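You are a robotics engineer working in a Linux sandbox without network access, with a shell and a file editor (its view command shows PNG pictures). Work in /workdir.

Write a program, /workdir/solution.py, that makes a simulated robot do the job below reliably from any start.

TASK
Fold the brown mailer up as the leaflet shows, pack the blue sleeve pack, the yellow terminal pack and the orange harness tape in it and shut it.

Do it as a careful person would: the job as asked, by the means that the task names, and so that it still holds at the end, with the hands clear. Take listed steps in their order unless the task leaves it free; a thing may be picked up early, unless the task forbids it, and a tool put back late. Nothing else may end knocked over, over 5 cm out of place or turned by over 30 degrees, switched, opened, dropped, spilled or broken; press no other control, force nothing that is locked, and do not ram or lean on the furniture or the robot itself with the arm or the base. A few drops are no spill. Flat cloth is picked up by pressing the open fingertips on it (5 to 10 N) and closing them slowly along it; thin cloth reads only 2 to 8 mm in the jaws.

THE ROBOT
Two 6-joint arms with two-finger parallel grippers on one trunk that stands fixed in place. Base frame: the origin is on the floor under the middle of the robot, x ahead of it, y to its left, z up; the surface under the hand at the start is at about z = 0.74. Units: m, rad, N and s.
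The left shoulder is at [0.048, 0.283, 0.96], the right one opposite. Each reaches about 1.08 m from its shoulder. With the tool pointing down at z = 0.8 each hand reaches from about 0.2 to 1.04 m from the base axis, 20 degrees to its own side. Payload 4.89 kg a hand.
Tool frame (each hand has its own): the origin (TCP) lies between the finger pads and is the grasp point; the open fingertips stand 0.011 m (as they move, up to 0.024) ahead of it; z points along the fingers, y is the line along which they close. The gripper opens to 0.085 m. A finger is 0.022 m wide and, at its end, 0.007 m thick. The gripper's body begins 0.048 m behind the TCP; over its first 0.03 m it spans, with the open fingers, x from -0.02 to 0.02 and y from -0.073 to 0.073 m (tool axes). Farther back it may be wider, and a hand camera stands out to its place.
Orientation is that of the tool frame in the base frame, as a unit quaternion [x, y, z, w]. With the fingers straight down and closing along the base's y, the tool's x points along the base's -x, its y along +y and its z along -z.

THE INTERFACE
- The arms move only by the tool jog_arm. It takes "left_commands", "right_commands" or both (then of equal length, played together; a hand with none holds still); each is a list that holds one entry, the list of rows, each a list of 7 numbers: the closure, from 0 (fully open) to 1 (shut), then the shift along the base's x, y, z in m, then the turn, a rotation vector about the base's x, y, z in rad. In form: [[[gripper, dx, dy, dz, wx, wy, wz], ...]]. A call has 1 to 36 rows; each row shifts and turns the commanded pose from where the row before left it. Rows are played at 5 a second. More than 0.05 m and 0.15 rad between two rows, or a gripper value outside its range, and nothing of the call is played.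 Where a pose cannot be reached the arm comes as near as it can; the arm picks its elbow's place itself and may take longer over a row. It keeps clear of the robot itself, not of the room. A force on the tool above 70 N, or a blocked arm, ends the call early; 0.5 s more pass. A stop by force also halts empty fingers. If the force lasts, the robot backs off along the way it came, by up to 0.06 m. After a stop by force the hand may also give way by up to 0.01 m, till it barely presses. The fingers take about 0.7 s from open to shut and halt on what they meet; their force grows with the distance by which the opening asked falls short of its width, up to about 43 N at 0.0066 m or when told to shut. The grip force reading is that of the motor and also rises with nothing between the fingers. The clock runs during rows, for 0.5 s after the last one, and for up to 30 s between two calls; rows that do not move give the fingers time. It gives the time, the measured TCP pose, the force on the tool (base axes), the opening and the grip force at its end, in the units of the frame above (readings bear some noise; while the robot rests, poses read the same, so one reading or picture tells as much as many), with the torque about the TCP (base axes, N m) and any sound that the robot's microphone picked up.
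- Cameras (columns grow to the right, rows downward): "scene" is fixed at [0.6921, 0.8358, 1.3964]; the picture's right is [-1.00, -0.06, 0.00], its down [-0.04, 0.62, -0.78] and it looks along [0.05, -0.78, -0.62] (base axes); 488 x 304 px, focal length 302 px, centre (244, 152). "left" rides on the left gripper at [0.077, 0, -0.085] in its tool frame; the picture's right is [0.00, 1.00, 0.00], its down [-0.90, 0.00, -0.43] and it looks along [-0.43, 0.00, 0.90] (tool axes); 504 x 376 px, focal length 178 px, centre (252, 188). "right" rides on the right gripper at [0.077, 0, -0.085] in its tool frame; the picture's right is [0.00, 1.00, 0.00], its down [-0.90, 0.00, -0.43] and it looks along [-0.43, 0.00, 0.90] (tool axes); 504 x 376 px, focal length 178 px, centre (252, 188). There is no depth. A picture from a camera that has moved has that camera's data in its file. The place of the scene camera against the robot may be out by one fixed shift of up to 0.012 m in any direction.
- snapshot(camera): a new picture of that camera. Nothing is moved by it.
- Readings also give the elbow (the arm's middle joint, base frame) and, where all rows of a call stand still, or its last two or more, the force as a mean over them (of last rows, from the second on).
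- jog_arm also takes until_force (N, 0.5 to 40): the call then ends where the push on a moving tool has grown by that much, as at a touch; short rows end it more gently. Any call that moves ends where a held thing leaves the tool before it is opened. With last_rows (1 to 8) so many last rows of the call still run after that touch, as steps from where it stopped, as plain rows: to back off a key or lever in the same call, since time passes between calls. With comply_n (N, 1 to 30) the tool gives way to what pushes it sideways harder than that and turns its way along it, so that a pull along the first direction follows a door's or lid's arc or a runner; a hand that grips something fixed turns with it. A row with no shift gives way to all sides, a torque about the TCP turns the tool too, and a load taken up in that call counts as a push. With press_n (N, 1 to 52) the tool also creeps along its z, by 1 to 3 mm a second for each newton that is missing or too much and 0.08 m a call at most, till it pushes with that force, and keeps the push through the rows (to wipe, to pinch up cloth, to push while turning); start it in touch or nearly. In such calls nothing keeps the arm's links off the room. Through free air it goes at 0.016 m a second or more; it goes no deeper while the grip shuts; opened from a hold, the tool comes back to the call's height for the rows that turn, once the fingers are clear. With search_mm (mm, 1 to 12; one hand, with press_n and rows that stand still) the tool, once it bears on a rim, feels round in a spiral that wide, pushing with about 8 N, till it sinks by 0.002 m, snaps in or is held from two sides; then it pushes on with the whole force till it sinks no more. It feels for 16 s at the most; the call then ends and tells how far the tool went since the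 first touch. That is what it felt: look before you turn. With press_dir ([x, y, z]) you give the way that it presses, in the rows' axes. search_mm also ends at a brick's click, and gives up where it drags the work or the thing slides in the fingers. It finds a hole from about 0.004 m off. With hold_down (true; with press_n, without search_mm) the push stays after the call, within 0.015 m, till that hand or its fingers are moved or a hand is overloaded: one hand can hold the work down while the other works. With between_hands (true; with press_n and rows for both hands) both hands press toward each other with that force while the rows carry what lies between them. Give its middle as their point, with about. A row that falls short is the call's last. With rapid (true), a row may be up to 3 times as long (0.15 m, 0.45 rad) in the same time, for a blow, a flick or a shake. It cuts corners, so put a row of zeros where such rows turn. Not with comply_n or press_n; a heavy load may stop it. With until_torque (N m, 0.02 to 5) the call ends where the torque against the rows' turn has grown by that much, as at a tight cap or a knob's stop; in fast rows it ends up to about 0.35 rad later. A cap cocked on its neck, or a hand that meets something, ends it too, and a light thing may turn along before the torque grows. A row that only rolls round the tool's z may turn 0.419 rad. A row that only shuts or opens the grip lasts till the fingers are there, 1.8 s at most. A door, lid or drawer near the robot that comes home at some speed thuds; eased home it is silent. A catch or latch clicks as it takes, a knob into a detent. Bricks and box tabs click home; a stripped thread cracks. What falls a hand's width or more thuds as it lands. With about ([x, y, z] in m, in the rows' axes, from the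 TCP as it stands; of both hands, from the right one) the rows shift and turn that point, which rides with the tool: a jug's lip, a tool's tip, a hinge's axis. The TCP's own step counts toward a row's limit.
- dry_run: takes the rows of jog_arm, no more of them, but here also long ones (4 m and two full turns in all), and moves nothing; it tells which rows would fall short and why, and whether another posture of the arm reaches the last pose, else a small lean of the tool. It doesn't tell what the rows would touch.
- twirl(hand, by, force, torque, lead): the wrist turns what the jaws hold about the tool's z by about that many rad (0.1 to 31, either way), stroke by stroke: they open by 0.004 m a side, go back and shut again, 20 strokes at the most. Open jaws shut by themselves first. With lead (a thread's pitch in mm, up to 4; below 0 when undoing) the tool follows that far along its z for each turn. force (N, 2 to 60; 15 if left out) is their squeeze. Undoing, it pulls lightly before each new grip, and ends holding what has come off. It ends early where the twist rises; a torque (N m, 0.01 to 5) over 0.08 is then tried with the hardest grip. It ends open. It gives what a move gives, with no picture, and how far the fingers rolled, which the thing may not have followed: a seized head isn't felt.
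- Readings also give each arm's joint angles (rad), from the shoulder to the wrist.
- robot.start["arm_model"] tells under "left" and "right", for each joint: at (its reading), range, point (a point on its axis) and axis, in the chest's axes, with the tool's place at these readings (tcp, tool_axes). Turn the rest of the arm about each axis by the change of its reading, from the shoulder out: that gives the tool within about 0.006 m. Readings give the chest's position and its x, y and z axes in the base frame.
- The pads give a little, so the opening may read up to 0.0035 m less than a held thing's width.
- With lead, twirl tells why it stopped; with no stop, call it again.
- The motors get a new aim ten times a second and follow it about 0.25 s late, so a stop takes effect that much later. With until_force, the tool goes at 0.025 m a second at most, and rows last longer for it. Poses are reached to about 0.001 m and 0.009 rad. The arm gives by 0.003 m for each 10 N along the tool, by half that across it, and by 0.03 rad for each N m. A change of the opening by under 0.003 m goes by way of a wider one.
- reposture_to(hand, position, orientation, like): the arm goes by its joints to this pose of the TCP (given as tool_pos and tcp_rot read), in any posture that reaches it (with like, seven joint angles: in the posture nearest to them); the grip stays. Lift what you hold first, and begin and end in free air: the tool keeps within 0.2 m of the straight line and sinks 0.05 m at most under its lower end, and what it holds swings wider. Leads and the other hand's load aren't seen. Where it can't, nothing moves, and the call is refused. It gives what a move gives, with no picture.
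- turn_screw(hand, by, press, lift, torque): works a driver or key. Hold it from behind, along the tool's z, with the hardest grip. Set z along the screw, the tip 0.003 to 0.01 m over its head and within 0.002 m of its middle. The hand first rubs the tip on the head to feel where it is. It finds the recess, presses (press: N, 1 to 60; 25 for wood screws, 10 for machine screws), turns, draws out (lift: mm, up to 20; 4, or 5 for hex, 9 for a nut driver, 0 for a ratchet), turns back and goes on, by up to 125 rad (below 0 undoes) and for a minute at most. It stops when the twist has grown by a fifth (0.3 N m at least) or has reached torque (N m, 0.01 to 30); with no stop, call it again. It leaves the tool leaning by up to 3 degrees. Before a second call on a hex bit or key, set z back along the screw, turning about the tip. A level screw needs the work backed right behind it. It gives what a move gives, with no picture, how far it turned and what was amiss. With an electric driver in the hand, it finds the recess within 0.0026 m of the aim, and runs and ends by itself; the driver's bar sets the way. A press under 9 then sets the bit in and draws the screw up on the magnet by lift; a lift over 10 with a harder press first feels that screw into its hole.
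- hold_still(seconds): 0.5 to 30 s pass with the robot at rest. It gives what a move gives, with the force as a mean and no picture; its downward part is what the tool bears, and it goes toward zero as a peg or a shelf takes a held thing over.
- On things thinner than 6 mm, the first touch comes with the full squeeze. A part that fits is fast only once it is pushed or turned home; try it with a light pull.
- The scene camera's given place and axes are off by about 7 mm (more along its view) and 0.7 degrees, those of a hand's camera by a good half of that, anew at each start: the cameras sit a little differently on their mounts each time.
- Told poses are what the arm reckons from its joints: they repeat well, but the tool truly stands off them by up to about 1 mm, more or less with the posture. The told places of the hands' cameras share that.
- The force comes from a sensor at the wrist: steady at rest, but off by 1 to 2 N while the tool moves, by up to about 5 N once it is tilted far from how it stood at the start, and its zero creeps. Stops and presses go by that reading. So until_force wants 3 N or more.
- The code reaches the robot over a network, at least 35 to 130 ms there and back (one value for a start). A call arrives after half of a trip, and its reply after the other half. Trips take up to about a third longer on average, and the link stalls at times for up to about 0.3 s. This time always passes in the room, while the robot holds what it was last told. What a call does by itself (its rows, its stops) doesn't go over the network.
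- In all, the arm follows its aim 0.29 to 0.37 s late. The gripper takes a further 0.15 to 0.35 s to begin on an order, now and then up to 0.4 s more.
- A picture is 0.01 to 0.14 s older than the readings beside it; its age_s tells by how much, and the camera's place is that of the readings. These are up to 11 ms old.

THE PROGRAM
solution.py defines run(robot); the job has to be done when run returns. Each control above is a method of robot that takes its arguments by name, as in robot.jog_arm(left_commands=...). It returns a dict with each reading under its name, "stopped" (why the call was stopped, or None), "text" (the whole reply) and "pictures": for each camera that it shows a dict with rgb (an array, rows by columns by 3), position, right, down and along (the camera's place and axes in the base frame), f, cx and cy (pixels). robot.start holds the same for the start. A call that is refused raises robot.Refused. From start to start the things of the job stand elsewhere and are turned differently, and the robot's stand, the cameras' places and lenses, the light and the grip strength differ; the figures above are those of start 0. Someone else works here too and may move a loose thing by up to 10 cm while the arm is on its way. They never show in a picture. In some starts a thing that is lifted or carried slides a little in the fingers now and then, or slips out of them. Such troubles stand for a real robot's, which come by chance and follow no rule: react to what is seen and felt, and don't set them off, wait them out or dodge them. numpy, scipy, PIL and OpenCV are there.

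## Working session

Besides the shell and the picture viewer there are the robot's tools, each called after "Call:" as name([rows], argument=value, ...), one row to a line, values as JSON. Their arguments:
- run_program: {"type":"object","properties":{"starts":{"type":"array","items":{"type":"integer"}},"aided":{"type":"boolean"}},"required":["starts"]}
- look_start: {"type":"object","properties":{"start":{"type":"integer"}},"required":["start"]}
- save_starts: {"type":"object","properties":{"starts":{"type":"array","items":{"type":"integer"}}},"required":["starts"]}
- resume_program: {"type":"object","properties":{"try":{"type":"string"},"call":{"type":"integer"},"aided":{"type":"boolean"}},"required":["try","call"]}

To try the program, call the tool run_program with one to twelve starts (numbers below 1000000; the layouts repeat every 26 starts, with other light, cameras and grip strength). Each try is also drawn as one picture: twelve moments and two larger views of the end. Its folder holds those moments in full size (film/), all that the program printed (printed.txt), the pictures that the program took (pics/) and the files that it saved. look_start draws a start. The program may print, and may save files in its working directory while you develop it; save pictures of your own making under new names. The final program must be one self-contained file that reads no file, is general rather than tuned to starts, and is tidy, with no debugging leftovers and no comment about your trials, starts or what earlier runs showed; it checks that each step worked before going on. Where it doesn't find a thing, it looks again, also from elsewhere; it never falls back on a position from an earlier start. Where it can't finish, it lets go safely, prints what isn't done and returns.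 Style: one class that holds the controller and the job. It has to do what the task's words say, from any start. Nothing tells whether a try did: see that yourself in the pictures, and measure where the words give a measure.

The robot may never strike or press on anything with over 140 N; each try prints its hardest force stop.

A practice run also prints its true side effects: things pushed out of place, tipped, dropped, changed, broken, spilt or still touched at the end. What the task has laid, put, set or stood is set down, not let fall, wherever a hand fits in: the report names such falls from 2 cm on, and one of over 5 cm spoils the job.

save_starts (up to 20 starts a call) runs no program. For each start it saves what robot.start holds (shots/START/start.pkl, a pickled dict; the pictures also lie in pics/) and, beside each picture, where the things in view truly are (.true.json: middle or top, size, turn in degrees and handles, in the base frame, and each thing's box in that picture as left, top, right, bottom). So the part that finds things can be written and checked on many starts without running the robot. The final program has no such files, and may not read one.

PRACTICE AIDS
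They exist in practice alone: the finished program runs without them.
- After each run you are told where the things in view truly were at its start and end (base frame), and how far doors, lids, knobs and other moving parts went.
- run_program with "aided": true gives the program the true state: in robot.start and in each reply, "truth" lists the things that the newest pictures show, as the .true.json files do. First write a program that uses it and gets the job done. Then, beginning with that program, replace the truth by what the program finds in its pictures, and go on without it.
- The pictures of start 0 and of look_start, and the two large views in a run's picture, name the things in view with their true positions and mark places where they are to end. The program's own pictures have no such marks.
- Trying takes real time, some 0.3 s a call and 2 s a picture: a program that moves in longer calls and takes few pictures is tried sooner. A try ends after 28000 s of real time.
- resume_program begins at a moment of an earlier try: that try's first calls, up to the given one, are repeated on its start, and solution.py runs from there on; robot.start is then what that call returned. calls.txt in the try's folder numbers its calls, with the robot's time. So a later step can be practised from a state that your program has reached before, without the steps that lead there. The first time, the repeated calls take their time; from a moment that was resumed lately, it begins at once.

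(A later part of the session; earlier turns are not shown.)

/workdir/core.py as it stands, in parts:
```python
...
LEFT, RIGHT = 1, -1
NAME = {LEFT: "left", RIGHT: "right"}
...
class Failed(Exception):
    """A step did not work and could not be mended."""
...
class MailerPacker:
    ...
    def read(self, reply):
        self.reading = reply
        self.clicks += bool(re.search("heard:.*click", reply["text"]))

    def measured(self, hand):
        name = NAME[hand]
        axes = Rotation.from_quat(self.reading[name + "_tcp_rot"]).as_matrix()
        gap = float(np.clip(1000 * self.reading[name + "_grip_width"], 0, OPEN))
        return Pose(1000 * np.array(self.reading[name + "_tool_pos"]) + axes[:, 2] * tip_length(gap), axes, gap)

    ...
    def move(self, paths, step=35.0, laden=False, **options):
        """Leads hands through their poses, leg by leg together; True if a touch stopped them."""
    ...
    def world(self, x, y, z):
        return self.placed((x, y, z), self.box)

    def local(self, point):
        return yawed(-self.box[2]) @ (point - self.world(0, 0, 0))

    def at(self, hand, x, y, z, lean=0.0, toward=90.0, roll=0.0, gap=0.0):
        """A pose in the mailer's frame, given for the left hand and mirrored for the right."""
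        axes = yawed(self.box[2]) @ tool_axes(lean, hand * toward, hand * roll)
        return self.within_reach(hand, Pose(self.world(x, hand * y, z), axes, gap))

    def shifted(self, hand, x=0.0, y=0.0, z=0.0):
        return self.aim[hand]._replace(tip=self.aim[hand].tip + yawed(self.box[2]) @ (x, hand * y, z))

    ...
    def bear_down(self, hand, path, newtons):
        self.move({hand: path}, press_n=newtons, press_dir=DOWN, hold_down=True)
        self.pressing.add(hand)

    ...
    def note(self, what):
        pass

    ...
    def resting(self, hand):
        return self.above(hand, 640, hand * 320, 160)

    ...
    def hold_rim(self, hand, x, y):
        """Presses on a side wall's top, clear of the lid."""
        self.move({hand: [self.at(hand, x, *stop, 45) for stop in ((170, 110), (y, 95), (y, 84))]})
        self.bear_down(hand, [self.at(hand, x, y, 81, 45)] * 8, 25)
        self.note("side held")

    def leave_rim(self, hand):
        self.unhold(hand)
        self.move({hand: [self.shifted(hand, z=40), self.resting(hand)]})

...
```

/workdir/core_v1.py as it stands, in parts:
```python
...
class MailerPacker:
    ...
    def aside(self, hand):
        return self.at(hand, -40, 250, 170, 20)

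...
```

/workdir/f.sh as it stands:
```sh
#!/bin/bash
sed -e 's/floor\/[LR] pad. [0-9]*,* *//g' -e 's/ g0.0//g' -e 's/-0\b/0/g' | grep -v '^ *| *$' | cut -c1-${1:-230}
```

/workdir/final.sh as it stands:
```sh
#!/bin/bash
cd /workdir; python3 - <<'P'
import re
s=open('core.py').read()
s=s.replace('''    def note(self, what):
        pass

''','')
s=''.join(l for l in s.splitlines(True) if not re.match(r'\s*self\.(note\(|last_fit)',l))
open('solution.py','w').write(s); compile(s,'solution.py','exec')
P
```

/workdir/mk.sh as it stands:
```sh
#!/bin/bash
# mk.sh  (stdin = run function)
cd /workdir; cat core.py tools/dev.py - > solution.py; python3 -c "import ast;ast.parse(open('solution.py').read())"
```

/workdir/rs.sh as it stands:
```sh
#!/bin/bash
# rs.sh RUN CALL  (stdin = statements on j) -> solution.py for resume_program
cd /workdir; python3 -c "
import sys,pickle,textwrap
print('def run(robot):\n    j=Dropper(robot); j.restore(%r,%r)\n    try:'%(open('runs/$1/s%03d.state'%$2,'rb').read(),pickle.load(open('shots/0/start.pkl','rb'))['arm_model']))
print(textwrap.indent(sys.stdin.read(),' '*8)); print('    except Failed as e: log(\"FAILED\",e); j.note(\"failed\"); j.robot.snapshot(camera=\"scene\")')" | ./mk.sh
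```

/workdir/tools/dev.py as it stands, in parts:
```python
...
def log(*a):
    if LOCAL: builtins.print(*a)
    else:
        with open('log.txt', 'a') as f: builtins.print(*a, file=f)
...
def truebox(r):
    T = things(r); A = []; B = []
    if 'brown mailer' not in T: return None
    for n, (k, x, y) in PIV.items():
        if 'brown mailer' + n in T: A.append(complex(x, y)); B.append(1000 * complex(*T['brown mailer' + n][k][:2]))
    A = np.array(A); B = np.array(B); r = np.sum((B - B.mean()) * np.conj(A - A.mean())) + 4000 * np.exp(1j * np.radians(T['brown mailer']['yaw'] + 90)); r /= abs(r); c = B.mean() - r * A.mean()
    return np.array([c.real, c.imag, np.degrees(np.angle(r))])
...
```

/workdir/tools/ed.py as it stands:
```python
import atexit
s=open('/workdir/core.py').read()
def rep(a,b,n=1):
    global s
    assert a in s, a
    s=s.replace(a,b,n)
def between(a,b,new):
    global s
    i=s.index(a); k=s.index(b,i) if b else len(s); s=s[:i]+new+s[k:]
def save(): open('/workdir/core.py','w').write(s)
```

```bash
cd /workdir && cat runs/044_start73/log.txt | ./f.sh 400 | sed -e 's/ [a-z]*=[-0-9.]*//g' | grep -vE 'relocated|hover|gripped' | cut -c1-150 | head -90
```

```text
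       b(109,400,8 -48deg t0) y(148,-436,8 32deg t0) o(193,-278,8 21deg t0)
       b(109,400,8 -48deg t0) y(148,-437,11 31deg t0) o(193,-278,8 21deg t0)
[18] dropped 45: L(-42,319,160 F0,0,0) R(-8,-45,92 g60.5 F2,0,2) | d -1.4,2.2,-1.0 
       b(114,398,8 -49deg t0) y(-9,-44,11 -1deg t0) o(187,-282,8 20deg t0)
[23] packed 1298: L(-49,318,160 F0,0,0) R(-48,-321,160 F1,0,0) | d -1.8,1.4,0.2 
       b(106,399,8 -48deg t0) y(-9,-44,11 0deg t0) o(192,-279,8 21deg t0)
[23] lies [ -8.  -44.3]: L(-49,318,160 F0,0,0) R(-48,-321,160 F1,0,0) | d -1.8,1.4,0.2 
[25] side held: L(-12,86,75 F-3,1,23) R(-48,-321,160 F1,0,1) | d -1.5,1.7,0.3 
   >> 27 stopped in row 20 (right hand): touch
[27] drag from: L(-12,86,75 F-2,0,25) R(-6,-31,20 F2,1,2) | d -1.0,1.7,0.2 
       b(106,399,8 -48deg t0) y(-9,-44,11 0deg t0) o(192,-279,8 21deg t0)
[28] drag to: L(-12,86,75 F-2,1,24) R(3,13,20 F0,-4,8) | d -1.0,1.7,0.2 
       b(106,399,8 -48deg t0) y(1,-5,11 1deg t0) o(192,-279,8 21deg t0)
[37] packed 1352: L(-51,317,160 F0,0,0) R(-47,-322,160 F0,0,0) | d -1.2,0.9,0.4 
       b(104,399,8 -48deg t0) y(1,-6,11 1deg t0) o(193,-279,8 21deg t0)
[37] lies [ 1.8 -5.9]: L(-51,317,160 F0,0,0) R(-47,-322,160 F0,0,0) | d -1.2,0.9,0.4 
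[39] side held: L(-13,88,75 F-3,1,24) R(-47,-322,160 F1,-1,1) | d -1.5,0.8,0.3 
   >> 41 stopped in row 20 (right hand): touch
[41] drag from: L(-12,88,75 F-2,1,24) R(-3,8,20 F1,0,2) | d -1.4,0.9,0.4 
       b(104,399,8 -48deg t0) y(1,-6,11 0deg t0) o(193,-279,8 21deg t0)
[42] drag to: L(-12,88,75 F-1,1,24) R(-3,12,20 F1,-3,7) | d -1.4,0.9,0.4 
       b(104,399,8 -48deg t0) y(1,-2,11 0deg t0) o(193,-279,8 21deg t0)
[51] packed 1327: L(-53,318,160 F0,0,0) R(-47,-323,159 F1,0,0) | d -1.6,1.2,0.5 
       b(103,399,8 -48deg t0) y(0,-2,11 0deg t0) o(193,-278,8 21deg t0)
[51] lies [ 0.9 -1.9]: L(-53,318,160 F0,0,0) R(-47,-323,159 F1,0,0) | d -1.6,1.2,0.5 
       b(103,399,8 -48deg t0) y(0,-2,11 0deg t0) o(193,-278,8 21deg t0)
       b(103,399,8 -48deg t0) y(0,-2,11 0deg t0) o(192,-278,10 21deg t0)
[66] dropped 50: L(-44,319,160 F0,0,1) R(-9,-51,93 g64.4 F2,1,1) | d -1.2,1.9,0.8 
       b(112,397,8 -49deg t0) y(1,-1,11 -1deg t0) o(-9,-53,19 14deg t18)
[71] packed 1838: L(-51,318,159 F0,0,0) R(-47,-321,159 F0,0,1) | d -1.5,1.4,0.4 
       b(104,399,8 -48deg t0) y(1,-2,11 0deg t0) o(-8,-54,19 15deg t18)
[71] lies [ -8.1 -53.5]: L(-51,318,159 F0,0,0) R(-47,-321,159 F0,0,1) | d -1.5,1.4,0.4 
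[73] side held: L(-12,86,75 F-3,1,25) R(-48,-321,159 F0,0,1) | d -1.2,1.3,0.5 
   >> 75 stopped in row 16 (right hand): touch
[75] drag from: L(-12,86,75 F-2,1,25) R(-6,-39,35 F2,1,2) | d -1.1,1.4,0.2 
       b(104,399,8 -48deg t0) y(1,-2,11 0deg t0) o(-8,-54,19 14deg t18)
[76] drag to: L(-12,86,75 F-1,1,25) R(4,-11,24 F1,0,1) | d -1.1,1.4,0.2 
       b(104,399,8 -48deg t0) y(1,-2,11 0deg t0) o(-6,-54,11 15deg t0)
[85] packed 1725: L(-53,318,160 F0,0,0) R(-47,-322,159 F1,0,1) | d -1.3,1.3,0.3 
       b(103,399,8 -47deg t0) y(0,-2,11 1deg t0) o(-6,-54,11 16deg t0)
[85] lies [ -7.3 -53.3]: L(-53,318,160 F0,0,0) R(-47,-322,159 F1,0,1) | d -1.3,1.3,0.3 
[87] side held: L(-12,87,75 F-3,1,24) R(-48,-322,159 F1,0,1) | d -1.2,1.2,0.3 
   >> 89 stopped in row 20 (right hand): touch
[89] drag from: L(-11,87,75 F-2,0,25) R(-5,-41,20 F2,1,2) | d -1.2,1.5,0.2 
       b(103,399,8 -47deg t0) y(0,-2,11 1deg t0) o(-6,-54,11 16deg t0)
[90] drag to: L(-11,87,75 F-2,0,25) R(4,-12,20 F0,-2,6) | d -1.0,1.7,0.2 
       b(103,399,8 -47deg t0) y(3,24,11 -0deg t0) o(2,-27,11 15deg t0)
[99] packed 1668: L(-54,317,160 F0,0,1) R(-46,-322,159 F1,0,1) | d -1.5,1.4,0.5 
       b(101,399,8 -47deg t0) y(3,24,11 -0deg t0) o(1,-27,11 15deg t0)
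[99] lies [ 0.4 -25.9]: L(-54,317,160 F0,0,1) R(-46,-322,159 F1,0,1) | d -1.5,1.4,0.5 
       b(101,399,8 -47deg t0) y(3,24,11 -0deg t0) o(1,-27,11 15deg t0)
       b(101,400,11 -47deg t0) y(3,24,11 -0deg t0) o(1,-27,11 15deg t0)
[114] dropped 22: L(-25,23,94 g62.6 F0,1,1) R(-44,-325,159 F1,0,1) | d -1.6,0.9,1.0 
       b(-23,25,27 -90deg t0) y(2,22,11 0deg t0) o(1,-29,11 15deg t0)
[119] packed 1370: L(-50,316,159 F0,0,1) R(-48,-323,160 F1,0,1) | d 0.7,0.3,0.1 
       b(-22,26,27 89deg t0) y(3,23,11 -1deg t0) o(2,-28,11 14deg t0)
[119] lies [-24.   28.4]: L(-50,316,159 F0,0,1) R(-48,-323,160 F1,0,1) | d 0.7,0.3,0.1 
[121] side held: L(-51,316,160 F0,0,1) R(-11,-87,75 F-6,0,25) | d 0.8,0.1,0.1 
   >> 123 stopped in row 16 (left hand): touch
[123] drag from: L(-15,17,37 F0,0,1) R(-11,-87,75 F-3,2,25) | d 0.8,0.1,0.1 
       b(-22,26,27 89deg t0) y(3,23,11 -1deg t0) o(2,-28,11 14deg t0)
[124] drag to: L(10,-11,36 F-2,2,7) R(-11,-87,75 F-3,2,24) | d 0.8,0.1,0.1 
       b(3,0,27 89deg t0) y(3,23,11 -1deg t0) o(17,-46,11 15deg t0)
[133] packed 1350: L(-51,317,159 F0,0,1) R(-48,-324,160 F0,0,1) | d 0.8,0.2,0.1 
       b(2,0,27 89deg t0) y(3,23,11 0deg t0) o(17,-46,11 15deg t0)
[133] lies [-1.1 -4.9]: L(-51,317,159 F0,0,1) R(-48,-324,160 F0,0,1) | d 0.8,0.2,0.1 
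[140] side taken: L(-8,90,60 g9.5 F-2,1,12) R(-53,-321,160 F1,0,1) | d 0.4,0.0,0.3 
[142] flap pinched: L(-8,90,60 g9.5 F-2,0,12) R(50,-25,206 g3.2 F1,1,5) | d 0.5,0.1,0.3 
[143] flap bent: L(-8,90,60 g9.5 F-1,0,11) R(16,-26,182 g3.2 F0,2,8) | d 0.7,0.3,0.1 
[145] flap pressed: L(-8,90,60 g9.5 F-2,1,14) R(8,-24,158 F1,2,10) | d 1.4,0.1,0.5 
[147] flap done: L(-8,90,60 g9.5 F-1,1,12) R(19,-200,241 F0,1,2) | d 1.4,0.1,0.5 
[149] wing pressed: L(-8,89,60 g9.5 F-2,1,12) R(48,-40,117 F1,4,5) | d 0.6,0.6,0.2 
[154] shows (53, 57) (-112, -128) 128: 0.00 of 1.00: L(-8,89,60 g9.5 F-1,-1,10) R(-50,-219,150 F0,1,2) | d 0.6,0.6,0.2 
[157] side taken: L(-8,90,60 g9.5 F0,0,11) R(-8,-90,60 g9.5 F1,-1,11) | d 0.6,0.4,0.1 
[162] wing pressed: L(48,40,116 F-2,0,1) R(-8,-89,60 g9.5 F2,2,11) | d 0.6,1.0,0.5 
[167] shows (53, 57) (112, 128) 128: 0.00 of 1.00: L(-50,220,150 F1,0,2) R(-8,-89,60 g9.5 F2,1,10) | d 0.8,1.0,0.3 
[171] side held: L(-50,221,150 F1,0,2) R(0,-91,73 F-4,0,24) | d 0.8,1.2,0.2 
   >> 173 stopped in row 11 (left hand): touch
[173] front felt: L(-60,0,15 F0,0,0) R(1,-91,73 F-2,1,23) | d 1.8,1.2,0.5 
[178] caged 20: L(8,1,136 g48.3 F2,0,6) R(0,-91,73 F-1,0,25) | d 1.1,1.4,0.2 
[179] caged 40: L(-4,1,120 g48.6 F1,0,8) R(0,-91,73 F-1,0,25) | d 1.1,1.4,0.2 
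[180] caged 55: L(-12,1,107 g48.3 F-1,0,9) R(0,-91,73 F-1,0,25) | d 1.1,1.4,0.2 
[181] caged 70: L(-20,1,96 g47.9 F5,-1,5) R(0,-91,73 F-1,0,25) | d 0.9,1.4,0.0 
[182] lid down: L(-57,1,78 g85.0 F2,1,3) R(0,-91,73 F-2,0,25) | d 0.5,1.4,0.0 
[183] lid pressed: L(-66,1,70 g85.0 F3,1,12) R(0,-91,73 F-2,0,25) | d 0.5,1.4,0.0 
[187] front squared: L(-60,0,56 F-2,0,3) R(0,-91,73 F-2,1,25) | d 0.9,1.6,0.0 
[194] shows (-45, 10) (-80, -80) 84: 0.00 of 1.00: L(-130,220,150 F1,0,2) R(-54,-321,161 F0,0,1) | d 0.9,1.6,0.0 
[195] shut: L(-49,319,160 F0,-1,0) R(-54,-321,161 F0,0,1) | d 0.9,1.6,0.0 
       b(4,1,27 89deg t0) y(5,24,11 -1deg t0) o(18,-45,11 15deg t0)
```

```bash
cd /workdir && python3 - <<'P'
exec(open('tools/ed.py').read())
between('    def hold_rim(', '    def leave_rim(', '''    def hold_rim(self, hand, x, y):
        """Presses on a side wall's top, clear of the lid. A finger that slides off wedges the mailer aside."""
        for _ in range(3):
            self.move({hand: [self.at(hand, x, *stop, 45) for stop in ((170, 110), (y, 95), (y, 84))]})
            self.bear_down(hand, [self.at(hand, x, y, 81, 45)] * 8, 25)
            self.note("side held")
            if self.local(self.measured(hand).tip)[2] > 66:
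                return
            self.move({hand: [self.shifted(hand, y=30, z=20)]})
            self.box = np.array([*self.world(0, hand * (y - 97.7), 0)[:2], self.box[2]])
        raise Failed("the %s hand slides off the rim" % NAME[hand])

''')
save()
P
./rs.sh 044_start73 133 <<'E'
for hand,x,y in [(RIGHT,0,v) for v in (87,88,89,90,91,92,93)]+[(LEFT,-12,v) for v in (85,88,89,90,91,92)]:
    j.box=truebox(j.robot.last); log('try',hand,y)
    try: j.hold_rim(hand,x,y); j.leave_rim(hand)
    except Failed as e: log('FAILED',e); j.move({hand:[j.at(hand,0,200,120,45),j.resting(hand)]})
E
```

```text
(no output)
```

Call:
resume_program(try="044_start73", call=266, aided=true)

```text
start 73: the program ran to its end; ended at 860 s after 90 calls; force stops 0; side effects: kit sleeves was dropped, not set down; blue sleeve pack was let fall 6 cm into its place; picture: runs/045_start73/film.png
truly, at the start (base frame, m): brown mailer middle [0.717, -0.024, 0.741], turned -84.0 degrees; blue sleeve pack middle [0.796, 0.4, 0.748], turned 132.0 degrees; brown mailer inside top [0.721, -0.023, 0.743], turned -84.0 degrees; yellow terminal pack middle [0.835, -0.436, 0.748], turned -148.0 degrees; orange harness tape middle [0.88, -0.278, 0.748], turned 21.0 degrees; brown mailer left front ear middle [0.62, 0.079, 0.741], turned to -0.0 degrees (shut 90.0, open 0.0); brown mailer left inner wall middle [0.694, 0.181, 0.741], turned to -0.0 degrees (shut 90.0, open 0.0); brown mailer left wall top middle [0.699, 0.143, 0.741], turned to -0.0 degrees (shut 90.0, open 0.0); brown mailer left outer wall middle [0.703, 0.104, 0.741], turned to -0.0 degrees (shut 90.0, open 0.0); brown mailer front wall middle [0.631, -0.034, 0.741], turned to -0.0 degrees (shut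 90.0, open 0.0); brown mailer left back ear middle [0.79, 0.098, 0.741], turned to 0.0 degrees (shut 90.0, open 0.0)
truly, at the end (base frame, m): brown mailer middle [0.695, -0.056, 0.741], turned -87.0 degrees; blue sleeve pack middle [0.695, -0.049, 0.767], turned 93.0 degrees; brown mailer inside top [0.699, -0.055, 0.743], turned -87.0 degrees; yellow terminal pack middle [0.698, -0.031, 0.751], turned -176.0 degrees; orange harness tape middle [0.879, -0.273, 0.748], turned 26.0 degrees; brown mailer right lid wing middle [0.751, -0.16, 0.862], turned to 0.2 degrees (shut 90.0, open 0.0); brown mailer right wall top middle [0.7, -0.146, 0.813], turned to 89.3 degrees (shut 90.0, open 0.0); brown mailer right outer wall middle [0.701, -0.149, 0.777], turned to 89.6 degrees (shut 90.0, open 0.0); brown mailer right inner wall middle [0.7, -0.142, 0.778], turned to 90.2 degrees (shut 90.0, open 0.0); brown mailer tuck flap middle [0.742, -0.053, 0.944], turned to 0.7 degrees (shut 90.0, open 0.0); brown mailer left lid wing middle [0.737, 0.055, 0.862], turned to 1.2 degrees (shut 90.0, open 0.0); brown mailer lid middle [0.744, -0.053, 0.862], turned to 0.9 degrees (shut 90.0, open 0.0); brown mailer front wall middle [0.643, -0.059, 0.777], turned to 89.8 degrees (shut 90.0, open 0.0); brown mailer left wall top middle [0.689, 0.035, 0.813], turned to 89.8 degrees (shut 90.0, open 0.0); brown mailer left outer wall middle [0.689, 0.038, 0.777], turned to 89.6 degrees (shut 90.0, open 0.0); brown mailer back wall middle [0.746, -0.052, 0.777], turned to 90.6 degrees (shut 90.0, open 0.0)
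truly, parts that move: brown mailer left front ear turns from 90 (shut) to 0 (open) degrees: -0 at the start, -0 to -0 on the way, -0 at the end; brown mailer left inner wall turns from 90 (shut) to 0 (open) degrees: -0 at the start, -0 to 89.6 on the way, 89.6 at the end; brown mailer left wall top turns from 90 (shut) to 0 (open) degrees: -0 at the start, -0 to 94.9 on the way, 89.8 at the end; brown mailer left outer wall turns from 90 (shut) to 0 (open) degrees: -0 at the start, -0 to 90 on the way, 89.6 at the end; brown mailer front wall turns from 90 (shut) to 0 (open) degrees: -0 at the start, -0 to 89.9 on the way, 89.8 at the end; brown mailer left back ear turns from 90 (shut) to 0 (open) degrees: 0 at the start, 0 to 0 on the way, 0 at the end; brown mailer back wall turns from 90 (shut) to 0 (open) degrees: 90.7 at the start, 90.6 to 90.7 on the way, 90.6 at the end; brown mailer left lid wing turns from 90 (shut) to 0 (open) degrees: 1.3 at the start, 1.2 to 1.3 on the way, 1.2 at the end
```

```bash
cd /workdir && cat runs/045_start73/log.txt | sed -e 's/ [a-z]*=[-0-9.]*//g' -e 's/ g0.0//g' | cut -c1-150 | head -70
```

```text
try -1 87
[3] side held: L(-53,314,159 F0,-0,1) R(0,-87,75 F-6,1,25) | d 0.2,0.0,0.2 
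try -1 88
[8] side held: L(-52,315,159 F0,-0,1) R(1,-88,75 F-6,1,25) | d 0.0,0.0,0.0 
try -1 89
[13] side held: L(-52,315,159 F0,-0,1) R(0,-88,75 F-5,2,25) | d 0.0,0.0,0.0 
try -1 90
[18] side held: L(-52,315,159 F0,-0,1) R(0,-90,74 F-6,1,25) | d 0.0,0.2,0.1 
try -1 91
[23] side held: L(-51,315,159 F0,0,1) R(0,-91,74 F-5,1,23) | d 0.0,0.0,0.0 
try -1 92
[28] side held: L(-51,315,159 F0,0,0) R(1,-92,73 F-3,0,24) | d 0.0,0.0,0.0 
try -1 93
[33] side held: L(-52,314,159 F0,0,0) R(1,-93,73 F-5,1,25) | d 0.2,-0.2,0.1 
try 1 85
[38] side held: L(-12,84,75 F-3,0,24) R(-48,-327,161 F0,0,1) | d 0.0,0.0,0.0 
try 1 88
[43] side held: L(-12,88,75 F-3,-0,23) R(-48,-327,161 F0,0,1) | d 0.0,0.0,0.0 
try 1 89
[48] side held: L(-12,89,75 F-3,0,24) R(-48,-327,161 F1,-0,1) | d 0.0,0.0,0.0 
try 1 90
[53] side held: L(-12,89,54 F2,1,3) R(-48,-326,160 F1,0,1) | d 0.8,-8.4,0.5 
[57] side held: L(-12,90,54 F2,0,3) R(-49,-319,160 F1,-0,1) | d 1.2,-7.7,0.9 
[61] side held: L(-12,90,54 F2,1,3) R(-48,-311,160 F1,0,1) | d 1.9,-7.8,1.2 
FAILED the left hand slides off the rim
try 1 91
[66] side held: L(-13,91,53 F1,0,3) R(-57,-302,160 F0,0,1) | d 0.2,-6.8,0.6 
[70] side held: L(-12,92,51 F1,0,3) R(-57,-295,160 F0,0,0) | d 0.7,-6.5,0.9 
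[74] side held: L(-12,91,54 F2,0,4) R(-56,-289,160 F0,0,1) | d 1.0,-7.4,1.2 
FAILED the left hand slides off the rim
try 1 92
[79] side held: L(-13,93,52 F2,1,3) R(-63,-280,160 F1,0,0) | d 0.8,-5.4,0.7 
[83] side held: L(-12,92,52 F1,-0,3) R(-63,-274,160 F0,0,0) | d 1.4,-5.7,0.9 
[87] side held: L(-12,92,52 F1,0,3) R(-63,-269,160 F1,-0,1) | d 2.0,-6.2,1.5 
FAILED the left hand slides off the rim
```

```bash
cd /workdir && python3 - <<'P'
exec(open('tools/ed.py').read())
rep('''    def hold_rim(self, hand, x, y):
        """Presses on a side wall's top, clear of the lid. A finger that slides off wedges the mailer aside."""
        for _ in range(3):
''','''    def hold_rim(self, hand, x, out):
        """Presses on a side wall's top, clear of the lid. A finger that slides off wedges the mailer aside."""
        for y in (out, out - 2, out - 3):
''')
save()
P
cp core.py core_v6.py; ./final.sh; awk 'length>120{print FILENAME": "FNR}' solution.py; grep -n "note\|last_fit\|truth\|open(" solution.py; python3 -m pyflakes solution.py 2>&1 | head; wc solution.py; cp solution.py final_v2.py
```

```text
python3.13: No module named pyflakes
 1166  7396 61301 solution.py
```

Call:
run_program(starts=[112,113,114,115,116,117,118,119,120,121,122,124])

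```text
start 112: the program ran to its end; ended at 713 s after 305 calls; force stops 0; side effects: none; picture: runs/046_start112/film.png
truly, at the start (base frame, m): brown mailer middle [0.751, 0.061, 0.741], turned -109.0 degrees; blue sleeve pack middle [0.899, 0.35, 0.748], turned -35.0 degrees; brown mailer inside top [0.755, 0.06, 0.743], turned -109.0 degrees; yellow terminal pack middle [0.876, -0.245, 0.748], turned 12.0 degrees; orange harness tape middle [0.751, -0.292, 0.748], turned -158.0 degrees; brown mailer right inner wall middle [0.686, -0.134, 0.741], turned to -0.0 degrees (shut 90.0, open 0.0); brown mailer left front ear middle [0.706, 0.195, 0.741], turned to -0.0 degrees (shut 90.0, open 0.0); brown mailer front wall middle [0.669, 0.089, 0.741], turned to 0.0 degrees (shut 90.0, open 0.0); brown mailer right wall top middle [0.698, -0.098, 0.741], turned to -0.0 degrees (shut 90.0, open 0.0); brown mailer left outer wall middle [0.792, 0.184, 0.741], turned to -0.0 degrees (shut 90.0, open 0.0); brown mailer left wall top middle [0.804, 0.22, 0.741], turned to -0.0 degrees (shut 90.0, open 0.0); brown mailer right front ear middle [0.634, -0.018, 0.741], turned to -0.0 degrees (shut 90.0, open 0.0); brown mailer right outer wall middle [0.71, -0.061, 0.741], turned to -0.0 degrees (shut 90.0, open 0.0); brown mailer right back ear middle [0.796, -0.073, 0.741], turned to 0.0 degrees (shut 90.0, open 0.0); brown mailer left inner wall middle [0.816, 0.256, 0.741], turned to -0.0 degrees (shut 90.0, open 0.0); brown mailer right lid wing middle [0.879, -0.096, 0.741], turned to 0.0 degrees (shut 90.0, open 0.0)
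truly, at the end (base frame, m): brown mailer left wall top middle [0.686, 0.089, 0.813], turned to 88.2 degrees (shut 90.0, open 0.0); brown mailer right wall top middle [0.689, -0.091, 0.812], turned to 92.8 degrees (shut 90.0, open 0.0); brown mailer right front ear middle [0.659, -0.091, 0.776], turned to 89.5 degrees (shut 90.0, open 0.0); brown mailer left outer wall middle [0.686, 0.093, 0.777], turned to 89.6 degrees (shut 90.0, open 0.0); brown mailer right outer wall middle [0.689, -0.094, 0.777], turned to 89.6 degrees (shut 90.0, open 0.0); brown mailer right inner wall middle [0.689, -0.087, 0.778], turned to 86.6 degrees (shut 90.0, open 0.0); brown mailer right lid wing middle [0.691, -0.082, 0.784], turned to 91.5 degrees (shut 90.0, open 0.0); brown mailer lid middle [0.688, -0.001, 0.81], turned to 91.5 degrees (shut 90.0, open 0.0); brown mailer front wall middle [0.635, -0.002, 0.777], turned to 88.2 degrees (shut 90.0, open 0.0); brown mailer tuck flap middle [0.638, -0.002, 0.776], turned to 88.1 degrees (shut 90.0, open 0.0)
truly, parts that move: brown mailer right inner wall turns from 90 (shut) to 0 (open) degrees: -0 at the start, -0 to 107.7 on the way, 86.6 at the end; brown mailer left front ear turns from 90 (shut) to 0 (open) degrees: -0 at the start, -20.1 to 172 on the way, 89.4 at the end; brown mailer front wall turns from 90 (shut) to 0 (open) degrees: 0 at the start, -1 to 144 on the way, 88.2 at the end; brown mailer right wall top turns from 90 (shut) to 0 (open) degrees: -0 at the start, -0 to 98.9 on the way, 92.8 at the end; brown mailer left outer wall turns from 90 (shut) to 0 (open) degrees: -0 at the start, -0 to 90.4 on the way, 89.6 at the end; brown mailer left wall top turns from 90 (shut) to 0 (open) degrees: -0 at the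 start, -0 to 94.9 on the way, 88.2 at the end; brown mailer right front ear turns from 90 (shut) to 0 (open) degrees: -0 at the start, -20.1 to 171.5 on the way, 89.5 at the end; brown mailer right outer wall turns from 90 (shut) to 0 (open) degrees: -0 at the start, -0.2 to 90.4 on the way, 89.6 at the end
The mailer is folded, packed and shut.

start 113: the program ran to its end; ended at 780 s after 314 calls; force stops 0; side effects: none; picture: runs/046_start113/film.png
truly, at the start (base frame, m): brown mailer middle [0.772, -0.196, 0.741], turned 127.0 degrees; blue sleeve pack middle [0.915, 0.026, 0.748], turned 148.0 degrees; brown mailer inside top [0.768, -0.198, 0.743], turned 127.0 degrees; yellow terminal pack middle [0.709, -0.593, 0.748], turned -173.0 degrees; orange harness tape middle [1.004, -0.521, 0.748], turned 103.0 degrees; brown mailer right inner wall middle [0.647, -0.032, 0.741], turned to -0.0 degrees (shut 90.0, open 0.0); brown mailer right wall top middle [0.67, -0.062, 0.741], turned to -0.0 degrees (shut 90.0, open 0.0); brown mailer right outer wall middle [0.694, -0.093, 0.741], turned to -0.0 degrees (shut 90.0, open 0.0); brown mailer right front ear middle [0.772, -0.054, 0.741], turned to -0.0 degrees (shut 90.0, open 0.0); brown mailer left lid wing middle [0.7, -0.386, 0.741], turned to 0.0 degrees (shut 90.0, open 0.0); brown mailer tuck flap middle [0.569, -0.349, 0.741], turned to -0.0 degrees (shut 90.0, open 0.0); brown mailer right back ear middle [0.635, -0.158, 0.741], turned to 0.0 degrees (shut 90.0, open 0.0); brown mailer lid middle [0.634, -0.3, 0.741], turned to -0.0 degrees (shut 90.0, open 0.0); brown mailer left back ear middle [0.772, -0.337, 0.741], turned to 0.0 degrees (shut 90.0, open 0.0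); brown mailer right lid wing middle [0.57, -0.213, 0.741], turned to -0.0 degrees (shut 90.0, open 0.0); brown mailer front wall middle [0.841, -0.143, 0.741], turned to 0.0 degrees (shut 90.0, open 0.0)
truly, at the end (base frame, m): brown mailer left wall top middle [0.692, 0.09, 0.813], turned to 88.1 degrees (shut 90.0, open 0.0); brown mailer right wall top middle [0.689, -0.09, 0.813], turned to 90.1 degrees (shut 90.0, open 0.0); brown mailer right outer wall middle [0.689, -0.094, 0.777], turned to 89.6 degrees (shut 90.0, open 0.0); brown mailer right front ear middle [0.659, -0.09, 0.776], turned to 89.4 degrees (shut 90.0, open 0.0); brown mailer left outer wall middle [0.692, 0.093, 0.777], turned to 89.6 degrees (shut 90.0, open 0.0); brown mailer right inner wall middle [0.689, -0.086, 0.778], turned to 89.3 degrees (shut 90.0, open 0.0); brown mailer right lid wing middle [0.692, -0.082, 0.784], turned to 89.2 degrees (shut 90.0, open 0.0); brown mailer lid middle [0.691, 0.0, 0.81], turned to 91.4 degrees (shut 90.0, open 0.0); brown mailer front wall middle [0.638, 0.001, 0.777], turned to 88.1 degrees (shut 90.0, open 0.0); brown mailer tuck flap middle [0.642, 0.001, 0.776], turned to 88.2 degrees (shut 90.0, open 0.0); brown mailer back wall middle [0.741, -0.001, 0.777], turned to 91.1 degrees (shut 90.0, open 0.0)
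truly, parts that move: brown mailer right inner wall turns from 90 (shut) to 0 (open) degrees: -0 at the start, -0 to 109.4 on the way, 89.3 at the end; brown mailer right wall top turns from 90 (shut) to 0 (open) degrees: -0 at the start, -0 to 98.8 on the way, 90.1 at the end; brown mailer right outer wall turns from 90 (shut) to 0 (open) degrees: -0 at the start, -0.2 to 90.4 on the way, 89.6 at the end; brown mailer right front ear turns from 90 (shut) to 0 (open) degrees: -0 at the start, -25.3 to 171.7 on the way, 89.4 at the end; brown mailer left lid wing turns from 90 (shut) to 0 (open) degrees: 0 at the start, 0 to 161.3 on the way, 89.2 at the end; brown mailer tuck flap turns from 90 (shut) to 0 (open) degrees: -0 at the start, -0.4 to 115.4 on the way, 88.2 at the end; brown mailer right back ear turns from 90 (shut) to 0 (open) degrees: 0 at the start, -19.6 to 161.2 on the way, 89.5 at the end; brown mailer lid turns from 90 (shut) to 0 (open) degrees: -0 at the start, -3.4 to 91.6 on the way, 91.4 at the end
The mailer is folded, packed and shut.

start 114: the program ran to its end; ended at 738 s after 303 calls; force stops 0; side effects: none; picture: runs/046_start114/film.png
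truly, at the start (base frame, m): brown mailer middle [0.714, 0.111, 0.741], turned -100.0 degrees; blue sleeve pack middle [0.761, 0.471, 0.748], turned 88.0 degrees; brown mailer inside top [0.718, 0.11, 0.743], turned -100.0 degrees; yellow terminal pack middle [0.705, -0.299, 0.748], turned 55.0 degrees; orange harness tape middle [0.948, -0.112, 0.748], turned 75.0 degrees; brown mailer left inner wall middle [0.751, 0.313, 0.741], turned to -0.0 degrees (shut 90.0, open 0.0); brown mailer left wall top middle [0.744, 0.276, 0.741], turned to -0.0 degrees (shut 90.0, open 0.0); brown mailer left outer wall middle [0.737, 0.238, 0.741], turned to -0.0 degrees (shut 90.0, open 0.0); brown mailer left front ear middle [0.65, 0.237, 0.741], turned to -0.0 degrees (shut 90.0, open 0.0); brown mailer left back ear middle [0.818, 0.206, 0.741], turned to 0.0 degrees (shut 90.0, open 0.0); brown mailer right inner wall middle [0.677, -0.091, 0.741], turned to -0.0 degrees (shut 90.0, open 0.0); brown mailer right wall top middle [0.684, -0.054, 0.741], turned to -0.0 degrees (shut 90.0, open 0.0); brown mailer front wall middle [0.629, 0.127, 0.741], turned to -0.0 degrees (shut 90.0, open 0.0); brown mailer right outer wall middle [0.691, -0.016, 0.741], turned to -0.0 degrees (shut 90.0, open 0.0); brown mailer left lid wing middle [0.902, 0.186, 0.741], turned to 0.0 degrees (shut 90.0, open 0.0); brown mailer right back ear middle [0.778, -0.015, 0.741], turned to 0.0 degrees (shut 90.0, open 0.0)
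truly, at the end (base frame, m): brown mailer right wall top middle [0.683, -0.091, 0.812], turned to 92.4 degrees (shut 90.0, open 0.0); brown mailer left wall top middle [0.685, 0.089, 0.812], turned to 91.0 degrees (shut 90.0, open 0.0); brown mailer right outer wall middle [0.683, -0.094, 0.777], turned to 89.6 degrees (shut 90.0, open 0.0); brown mailer right front ear middle [0.653, -0.091, 0.776], turned to 89.4 degrees (shut 90.0, open 0.0); brown mailer left outer wall middle [0.685, 0.093, 0.777], turned to 89.6 degrees (shut 90.0, open 0.0); brown mailer right inner wall middle [0.683, -0.087, 0.778], turned to 87.0 degrees (shut 90.0, open 0.0); brown mailer right lid wing middle [0.686, -0.083, 0.784], turned to 89.2 degrees (shut 90.0, open 0.0); brown mailer lid middle [0.684, -0.001, 0.81], turned to 91.5 degrees (shut 90.0, open 0.0); brown mailer front wall middle [0.631, 0.0, 0.777], turned to 87.7 degrees (shut 90.0, open 0.0); brown mailer tuck flap middle [0.635, 0.0, 0.776], turned to 88.1 degrees (shut 90.0, open 0.0); brown mailer back wall middle [0.735, -0.001, 0.777], turned to 91.1 degrees (shut 90.0, open 0.0)
truly, parts that move: brown mailer left inner wall turns from 90 (shut) to 0 (open) degrees: -0 at the start, -0 to 110.5 on the way, 88.4 at the end; brown mailer left wall top turns from 90 (shut) to 0 (open) degrees: -0 at the start, -0 to 96.8 on the way, 91 at the end; brown mailer left outer wall turns from 90 (shut) to 0 (open) degrees: -0 at the start, -0 to 90.4 on the way, 89.6 at the end; brown mailer left front ear turns from 90 (shut) to 0 (open) degrees: -0 at the start, -21.4 to 172 on the way, 89.4 at the end; brown mailer left back ear turns from 90 (shut) to 0 (open) degrees: 0 at the start, -21.1 to 162.2 on the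 way, 89.5 at the end; brown mailer right inner wall turns from 90 (shut) to 0 (open) degrees: -0 at the start, -0 to 109.8 on the way, 87 at the end; brown mailer right wall top turns from 90 (shut) to 0 (open) degrees: -0 at the start, -0 to 98.6 on the way, 92.4 at the end; brown mailer front wall turns from 90 (shut) to 0 (open) degrees: -0 at the start, -0.9 to 144.4 on the way, 87.7 at the end
The mailer is folded, packed and shut.

start 115: the program ran to its end; ended at 728 s after 302 calls; force stops 0; side effects: none; picture: runs/046_start115/film.png
truly, at the start (base frame, m): brown mailer middle [0.731, -0.026, 0.741], turned -103.0 degrees; blue sleeve pack middle [0.819, 0.307, 0.748], turned 158.0 degrees; brown mailer inside top [0.735, -0.027, 0.743], turned -103.0 degrees; yellow terminal pack middle [0.742, -0.363, 0.748], turned 141.0 degrees; orange harness tape middle [0.939, -0.245, 0.748], turned 139.0 degrees; brown mailer right inner wall middle [0.685, -0.226, 0.741], turned to -0.0 degrees (shut 90.0, open 0.0); brown mailer left front ear middle [0.673, 0.103, 0.741], turned to -0.0 degrees (shut 90.0, open 0.0); brown mailer right wall top middle [0.694, -0.189, 0.741], turned to -0.0 degrees (shut 90.0, open 0.0); brown mailer front wall middle [0.647, -0.006, 0.741], turned to 0.0 degrees (shut 90.0, open 0.0); brown mailer right outer wall middle [0.702, -0.151, 0.741], turned to -0.0 degrees (shut 90.0, open 0.0); brown mailer right front ear middle [0.623, -0.116, 0.741], turned to -0.0 degrees (shut 90.0, open 0.0); brown mailer left outer wall middle [0.76, 0.1, 0.741], turned to -0.0 degrees (shut 90.0, open 0.0); brown mailer left wall top middle [0.769, 0.138, 0.741], turned to -0.0 degrees (shut 90.0, open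 0.0); brown mailer left inner wall middle [0.777, 0.175, 0.741], turned to -0.0 degrees (shut 90.0, open 0.0); brown mailer right back ear middle [0.789, -0.155, 0.741], turned to 0.0 degrees (shut 90.0, open 0.0); brown mailer left back ear middle [0.84, 0.065, 0.741], turned to 0.0 degrees (shut 90.0, open 0.0)
truly, at the end (base frame, m): brown mailer right wall top middle [0.687, -0.093, 0.812], turned to 92.7 degrees (shut 90.0, open 0.0); brown mailer left wall top middle [0.689, 0.088, 0.813], turned to 88.1 degrees (shut 90.0, open 0.0); brown mailer right outer wall middle [0.687, -0.096, 0.777], turned to 89.6 degrees (shut 90.0, open 0.0); brown mailer right front ear middle [0.657, -0.092, 0.776], turned to 89.5 degrees (shut 90.0, open 0.0); brown mailer left outer wall middle [0.689, 0.091, 0.777], turned to 89.6 degrees (shut 90.0, open 0.0); brown mailer right inner wall middle [0.687, -0.089, 0.778], turned to 86.7 degrees (shut 90.0, open 0.0); brown mailer right lid wing middle [0.689, -0.085, 0.784], turned to 89.4 degrees (shut 90.0, open 0.0); brown mailer lid middle [0.688, -0.002, 0.81], turned to 91.5 degrees (shut 90.0, open 0.0); brown mailer front wall middle [0.636, -0.002, 0.777], turned to 88.2 degrees (shut 90.0, open 0.0); brown mailer tuck flap middle [0.639, -0.002, 0.776], turned to 88.1 degrees (shut 90.0, open 0.0)
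truly, parts that move: brown mailer right inner wall turns from 90 (shut) to 0 (open) degrees: -0 at the start, -0 to 111.3 on the way, 86.7 at the end; brown mailer left front ear turns from 90 (shut) to 0 (open) degrees: -0 at the start, -21.8 to 172 on the way, 89.4 at the end; brown mailer right wall top turns from 90 (shut) to 0 (open) degrees: -0 at the start, -0 to 98.9 on the way, 92.7 at the end; brown mailer front wall turns from 90 (shut) to 0 (open) degrees: 0 at the start, -1.1 to 144.6 on the way, 88.2 at the end; brown mailer right outer wall turns from 90 (shut) to 0 (open) degrees: -0 at the start, -0.1 to 90.4 on the way, 89.6 at the end; brown mailer right front ear turns from 90 (shut) to 0 (open) degrees: -0 at the start, -21.8 to 169.7 on the way, 89.5 at the end; brown mailer left outer wall turns from 90 (shut) to 0 (open) degrees: -0 at the start, -0 to 90.4 on the way, 89.6 at the end; brown mailer left wall top turns from 90 (shut) to 0 (open) degrees: -0 at the start, -0 to 98.2 on the way, 88.1 at the end
The mailer is folded, packed and shut.

start 116: the program ran to its end; ended at 710 s after 287 calls; force stops 0; side effects: none; picture: runs/046_start116/film.png
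truly, at the start (base frame, m): brown mailer middle [0.725, 0.045, 0.741], turned -79.0 degrees; blue sleeve pack middle [0.782, 0.357, 0.748], turned -61.0 degrees; brown mailer inside top [0.729, 0.046, 0.743], turned -79.0 degrees; yellow terminal pack middle [0.887, -0.32, 0.748], turned -3.0 degrees; orange harness tape middle [0.628, -0.164, 0.748], turned 85.0 degrees; brown mailer right inner wall middle [0.763, -0.157, 0.741], turned to -0.0 degrees (shut 90.0, open 0.0); brown mailer left wall top middle [0.693, 0.21, 0.741], turned to -0.0 degrees (shut 90.0, open 0.0); brown mailer left inner wall middle [0.686, 0.248, 0.741], turned to -0.0 degrees (shut 90.0, open 0.0); brown mailer left outer wall middle [0.701, 0.172, 0.741], turned to -0.0 degrees (shut 90.0, open 0.0); brown mailer left front ear middle [0.62, 0.14, 0.741], turned to -0.0 degrees (shut 90.0, open 0.0); brown mailer right wall top middle [0.756, -0.119, 0.741], turned to -0.0 degrees (shut 90.0, open 0.0); brown mailer right front ear middle [0.662, -0.081, 0.741], turned to -0.0 degrees (shut 90.0, open 0.0); brown mailer left back ear middle [0.788, 0.172, 0.741], turned to 0.0 degrees (shut 90.0, open 0.0); brown mailer right outer wall middle [0.749, -0.081, 0.741], turned to -0.0 degrees (shut 90.0, open 0.0); brown mailer front wall middle [0.64, 0.029, 0.741], turned to 0.0 degrees (shut 90.0, open 0.0); brown mailer left lid wing middle [0.873, 0.184, 0.741], turned to 0.0 degrees (shut 90.0, open 0.0)
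truly, at the end (base frame, m): brown mailer left wall top middle [0.665, 0.092, 0.812], turned to 91.3 degrees (shut 90.0, open 0.0); brown mailer right wall top middle [0.664, -0.088, 0.812], turned to 90.7 degrees (shut 90.0, open 0.0); brown mailer left outer wall middle [0.665, 0.096, 0.777], turned to 89.6 degrees (shut 90.0, open 0.0); brown mailer right outer wall middle [0.664, -0.091, 0.777], turned to 89.6 degrees (shut 90.0, open 0.0); brown mailer left inner wall middle [0.665, 0.089, 0.778], turned to 88.2 degrees (shut 90.0, open 0.0); brown mailer right inner wall middle [0.664, -0.084, 0.778], turned to 88.7 degrees (shut 90.0, open 0.0); brown mailer right lid wing middle [0.666, -0.08, 0.784], turned to 89.2 degrees (shut 90.0, open 0.0); brown mailer lid middle [0.664, 0.002, 0.81], turned to 91.5 degrees (shut 90.0, open 0.0); brown mailer front wall middle [0.612, 0.003, 0.777], turned to 88.4 degrees (shut 90.0, open 0.0); brown mailer tuck flap middle [0.615, 0.003, 0.776], turned to 88.1 degrees (shut 90.0, open 0.0); brown mailer back wall middle [0.715, 0.002, 0.777], turned to 91.1 degrees (shut 90.0, open 0.0)
truly, parts that move: brown mailer right inner wall turns from 90 (shut) to 0 (open) degrees: -0 at the start, -0 to 108.3 on the way, 88.7 at the end; brown mailer left wall top turns from 90 (shut) to 0 (open) degrees: -0 at the start, -0 to 97.6 on the way, 91.3 at the end; brown mailer left inner wall turns from 90 (shut) to 0 (open) degrees: -0 at the start, -0 to 110 on the way, 88.2 at the end; brown mailer left outer wall turns from 90 (shut) to 0 (open) degrees: -0 at the start, -0 to 90.5 on the way, 89.6 at the end; brown mailer left front ear turns from 90 (shut) to 0 (open) degrees: -0 at the start, -22.4 to 172 on the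 way, 89.4 at the end; brown mailer right wall top turns from 90 (shut) to 0 (open) degrees: -0 at the start, -0 to 97.8 on the way, 90.7 at the end; brown mailer right front ear turns from 90 (shut) to 0 (open) degrees: -0 at the start, -22.4 to 172 on the way, 89.5 at the end; brown mailer left back ear turns from 90 (shut) to 0 (open) degrees: 0 at the start, -22.3 to 162.9 on the way, 89.5 at the end
The mailer is folded, packed and shut.

start 117: the program ran to its end; ended at 725 s after 313 calls; force stops 0; side effects: none; picture: runs/046_start117/film.png
truly, at the start (base frame, m): brown mailer middle [0.733, -0.17, 0.741], turned -97.0 degrees; blue sleeve pack middle [0.82, 0.227, 0.748], turned -88.0 degrees; brown mailer inside top [0.736, -0.171, 0.743], turned -97.0 degrees; yellow terminal pack middle [0.869, -0.369, 0.748], turned 10.0 degrees; orange harness tape middle [0.633, -0.385, 0.748], turned 61.0 degrees; brown mailer left front ear middle [0.661, -0.048, 0.741], turned to -0.0 degrees (shut 90.0, open 0.0); brown mailer right front ear middle [0.634, -0.272, 0.742], turned to -0.0 degrees (shut 90.0, open 0.0); brown mailer left inner wall middle [0.757, 0.034, 0.741], turned to -0.0 degrees (shut 90.0, open 0.0); brown mailer left wall top middle [0.752, -0.004, 0.741], turned to -0.0 degrees (shut 90.0, open 0.0); brown mailer left outer wall middle [0.748, -0.042, 0.741], turned to 0.0 degrees (shut 90.0, open 0.0); brown mailer right inner wall middle [0.708, -0.375, 0.741], turned to 0.0 degrees (shut 90.0, open 0.0); brown mailer right wall top middle [0.713, -0.337, 0.741], turned to 0.0 degrees (shut 90.0, open 0.0); brown mailer front wall middle [0.646, -0.16, 0.742], turned to 0.0 degrees (shut 90.0, open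 0.0); brown mailer right outer wall middle [0.717, -0.298, 0.741], turned to -0.0 degrees (shut 90.0, open 0.0); brown mailer left back ear middle [0.831, -0.068, 0.741], turned to 0.0 degrees (shut 90.0, open 0.0); brown mailer right back ear middle [0.804, -0.292, 0.741], turned to -0.0 degrees (shut 90.0, open 0.0)
truly, at the end (base frame, m): brown mailer left wall top middle [0.666, 0.091, 0.812], turned to 92.0 degrees (shut 90.0, open 0.0); brown mailer right wall top middle [0.664, -0.089, 0.813], turned to 90.3 degrees (shut 90.0, open 0.0); brown mailer left outer wall middle [0.666, 0.094, 0.777], turned to 89.6 degrees (shut 90.0, open 0.0); brown mailer right outer wall middle [0.664, -0.093, 0.777], turned to 89.6 degrees (shut 90.0, open 0.0); brown mailer left inner wall middle [0.666, 0.087, 0.778], turned to 87.4 degrees (shut 90.0, open 0.0); brown mailer right inner wall middle [0.664, -0.085, 0.778], turned to 89.2 degrees (shut 90.0, open 0.0); brown mailer right lid wing middle [0.667, -0.081, 0.784], turned to 89.2 degrees (shut 90.0, open 0.0); brown mailer lid middle [0.665, 0.001, 0.81], turned to 91.4 degrees (shut 90.0, open 0.0); brown mailer front wall middle [0.613, 0.001, 0.777], turned to 89.3 degrees (shut 90.0, open 0.0); brown mailer back wall middle [0.716, 0.0, 0.777], turned to 91.1 degrees (shut 90.0, open 0.0)
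truly, parts that move: brown mailer left front ear turns from 90 (shut) to 0 (open) degrees: -0 at the start, -22.9 to 171.3 on the way, 89.5 at the end; brown mailer right front ear turns from 90 (shut) to 0 (open) degrees: -0 at the start, -22.9 to 172 on the way, 89.5 at the end; brown mailer left inner wall turns from 90 (shut) to 0 (open) degrees: -0 at the start, -0 to 110.1 on the way, 87.4 at the end; brown mailer left wall top turns from 90 (shut) to 0 (open) degrees: -0 at the start, -0 to 97 on the way, 92 at the end; brown mailer left outer wall turns from 90 (shut) to 0 (open) degrees: 0 at the start, 0 to 90.4 on the way, 89.6 at the end; brown mailer right inner wall turns from 90 (shut) to 0 (open) degrees: 0 at the start, 0 to 109.7 on the way, 89.2 at the end; brown mailer right wall top turns from 90 (shut) to 0 (open) degrees: 0 at the start, 0 to 97.7 on the way, 90.3 at the end; brown mailer front wall turns from 90 (shut) to 0 (open) degrees: 0 at the start, -1.2 to 145 on the way, 89.3 at the end
The mailer is folded, packed and shut.

start 118: the program ran to its end; ended at 735 s after 303 calls; force stops 0; side effects: none; picture: runs/046_start118/film.png
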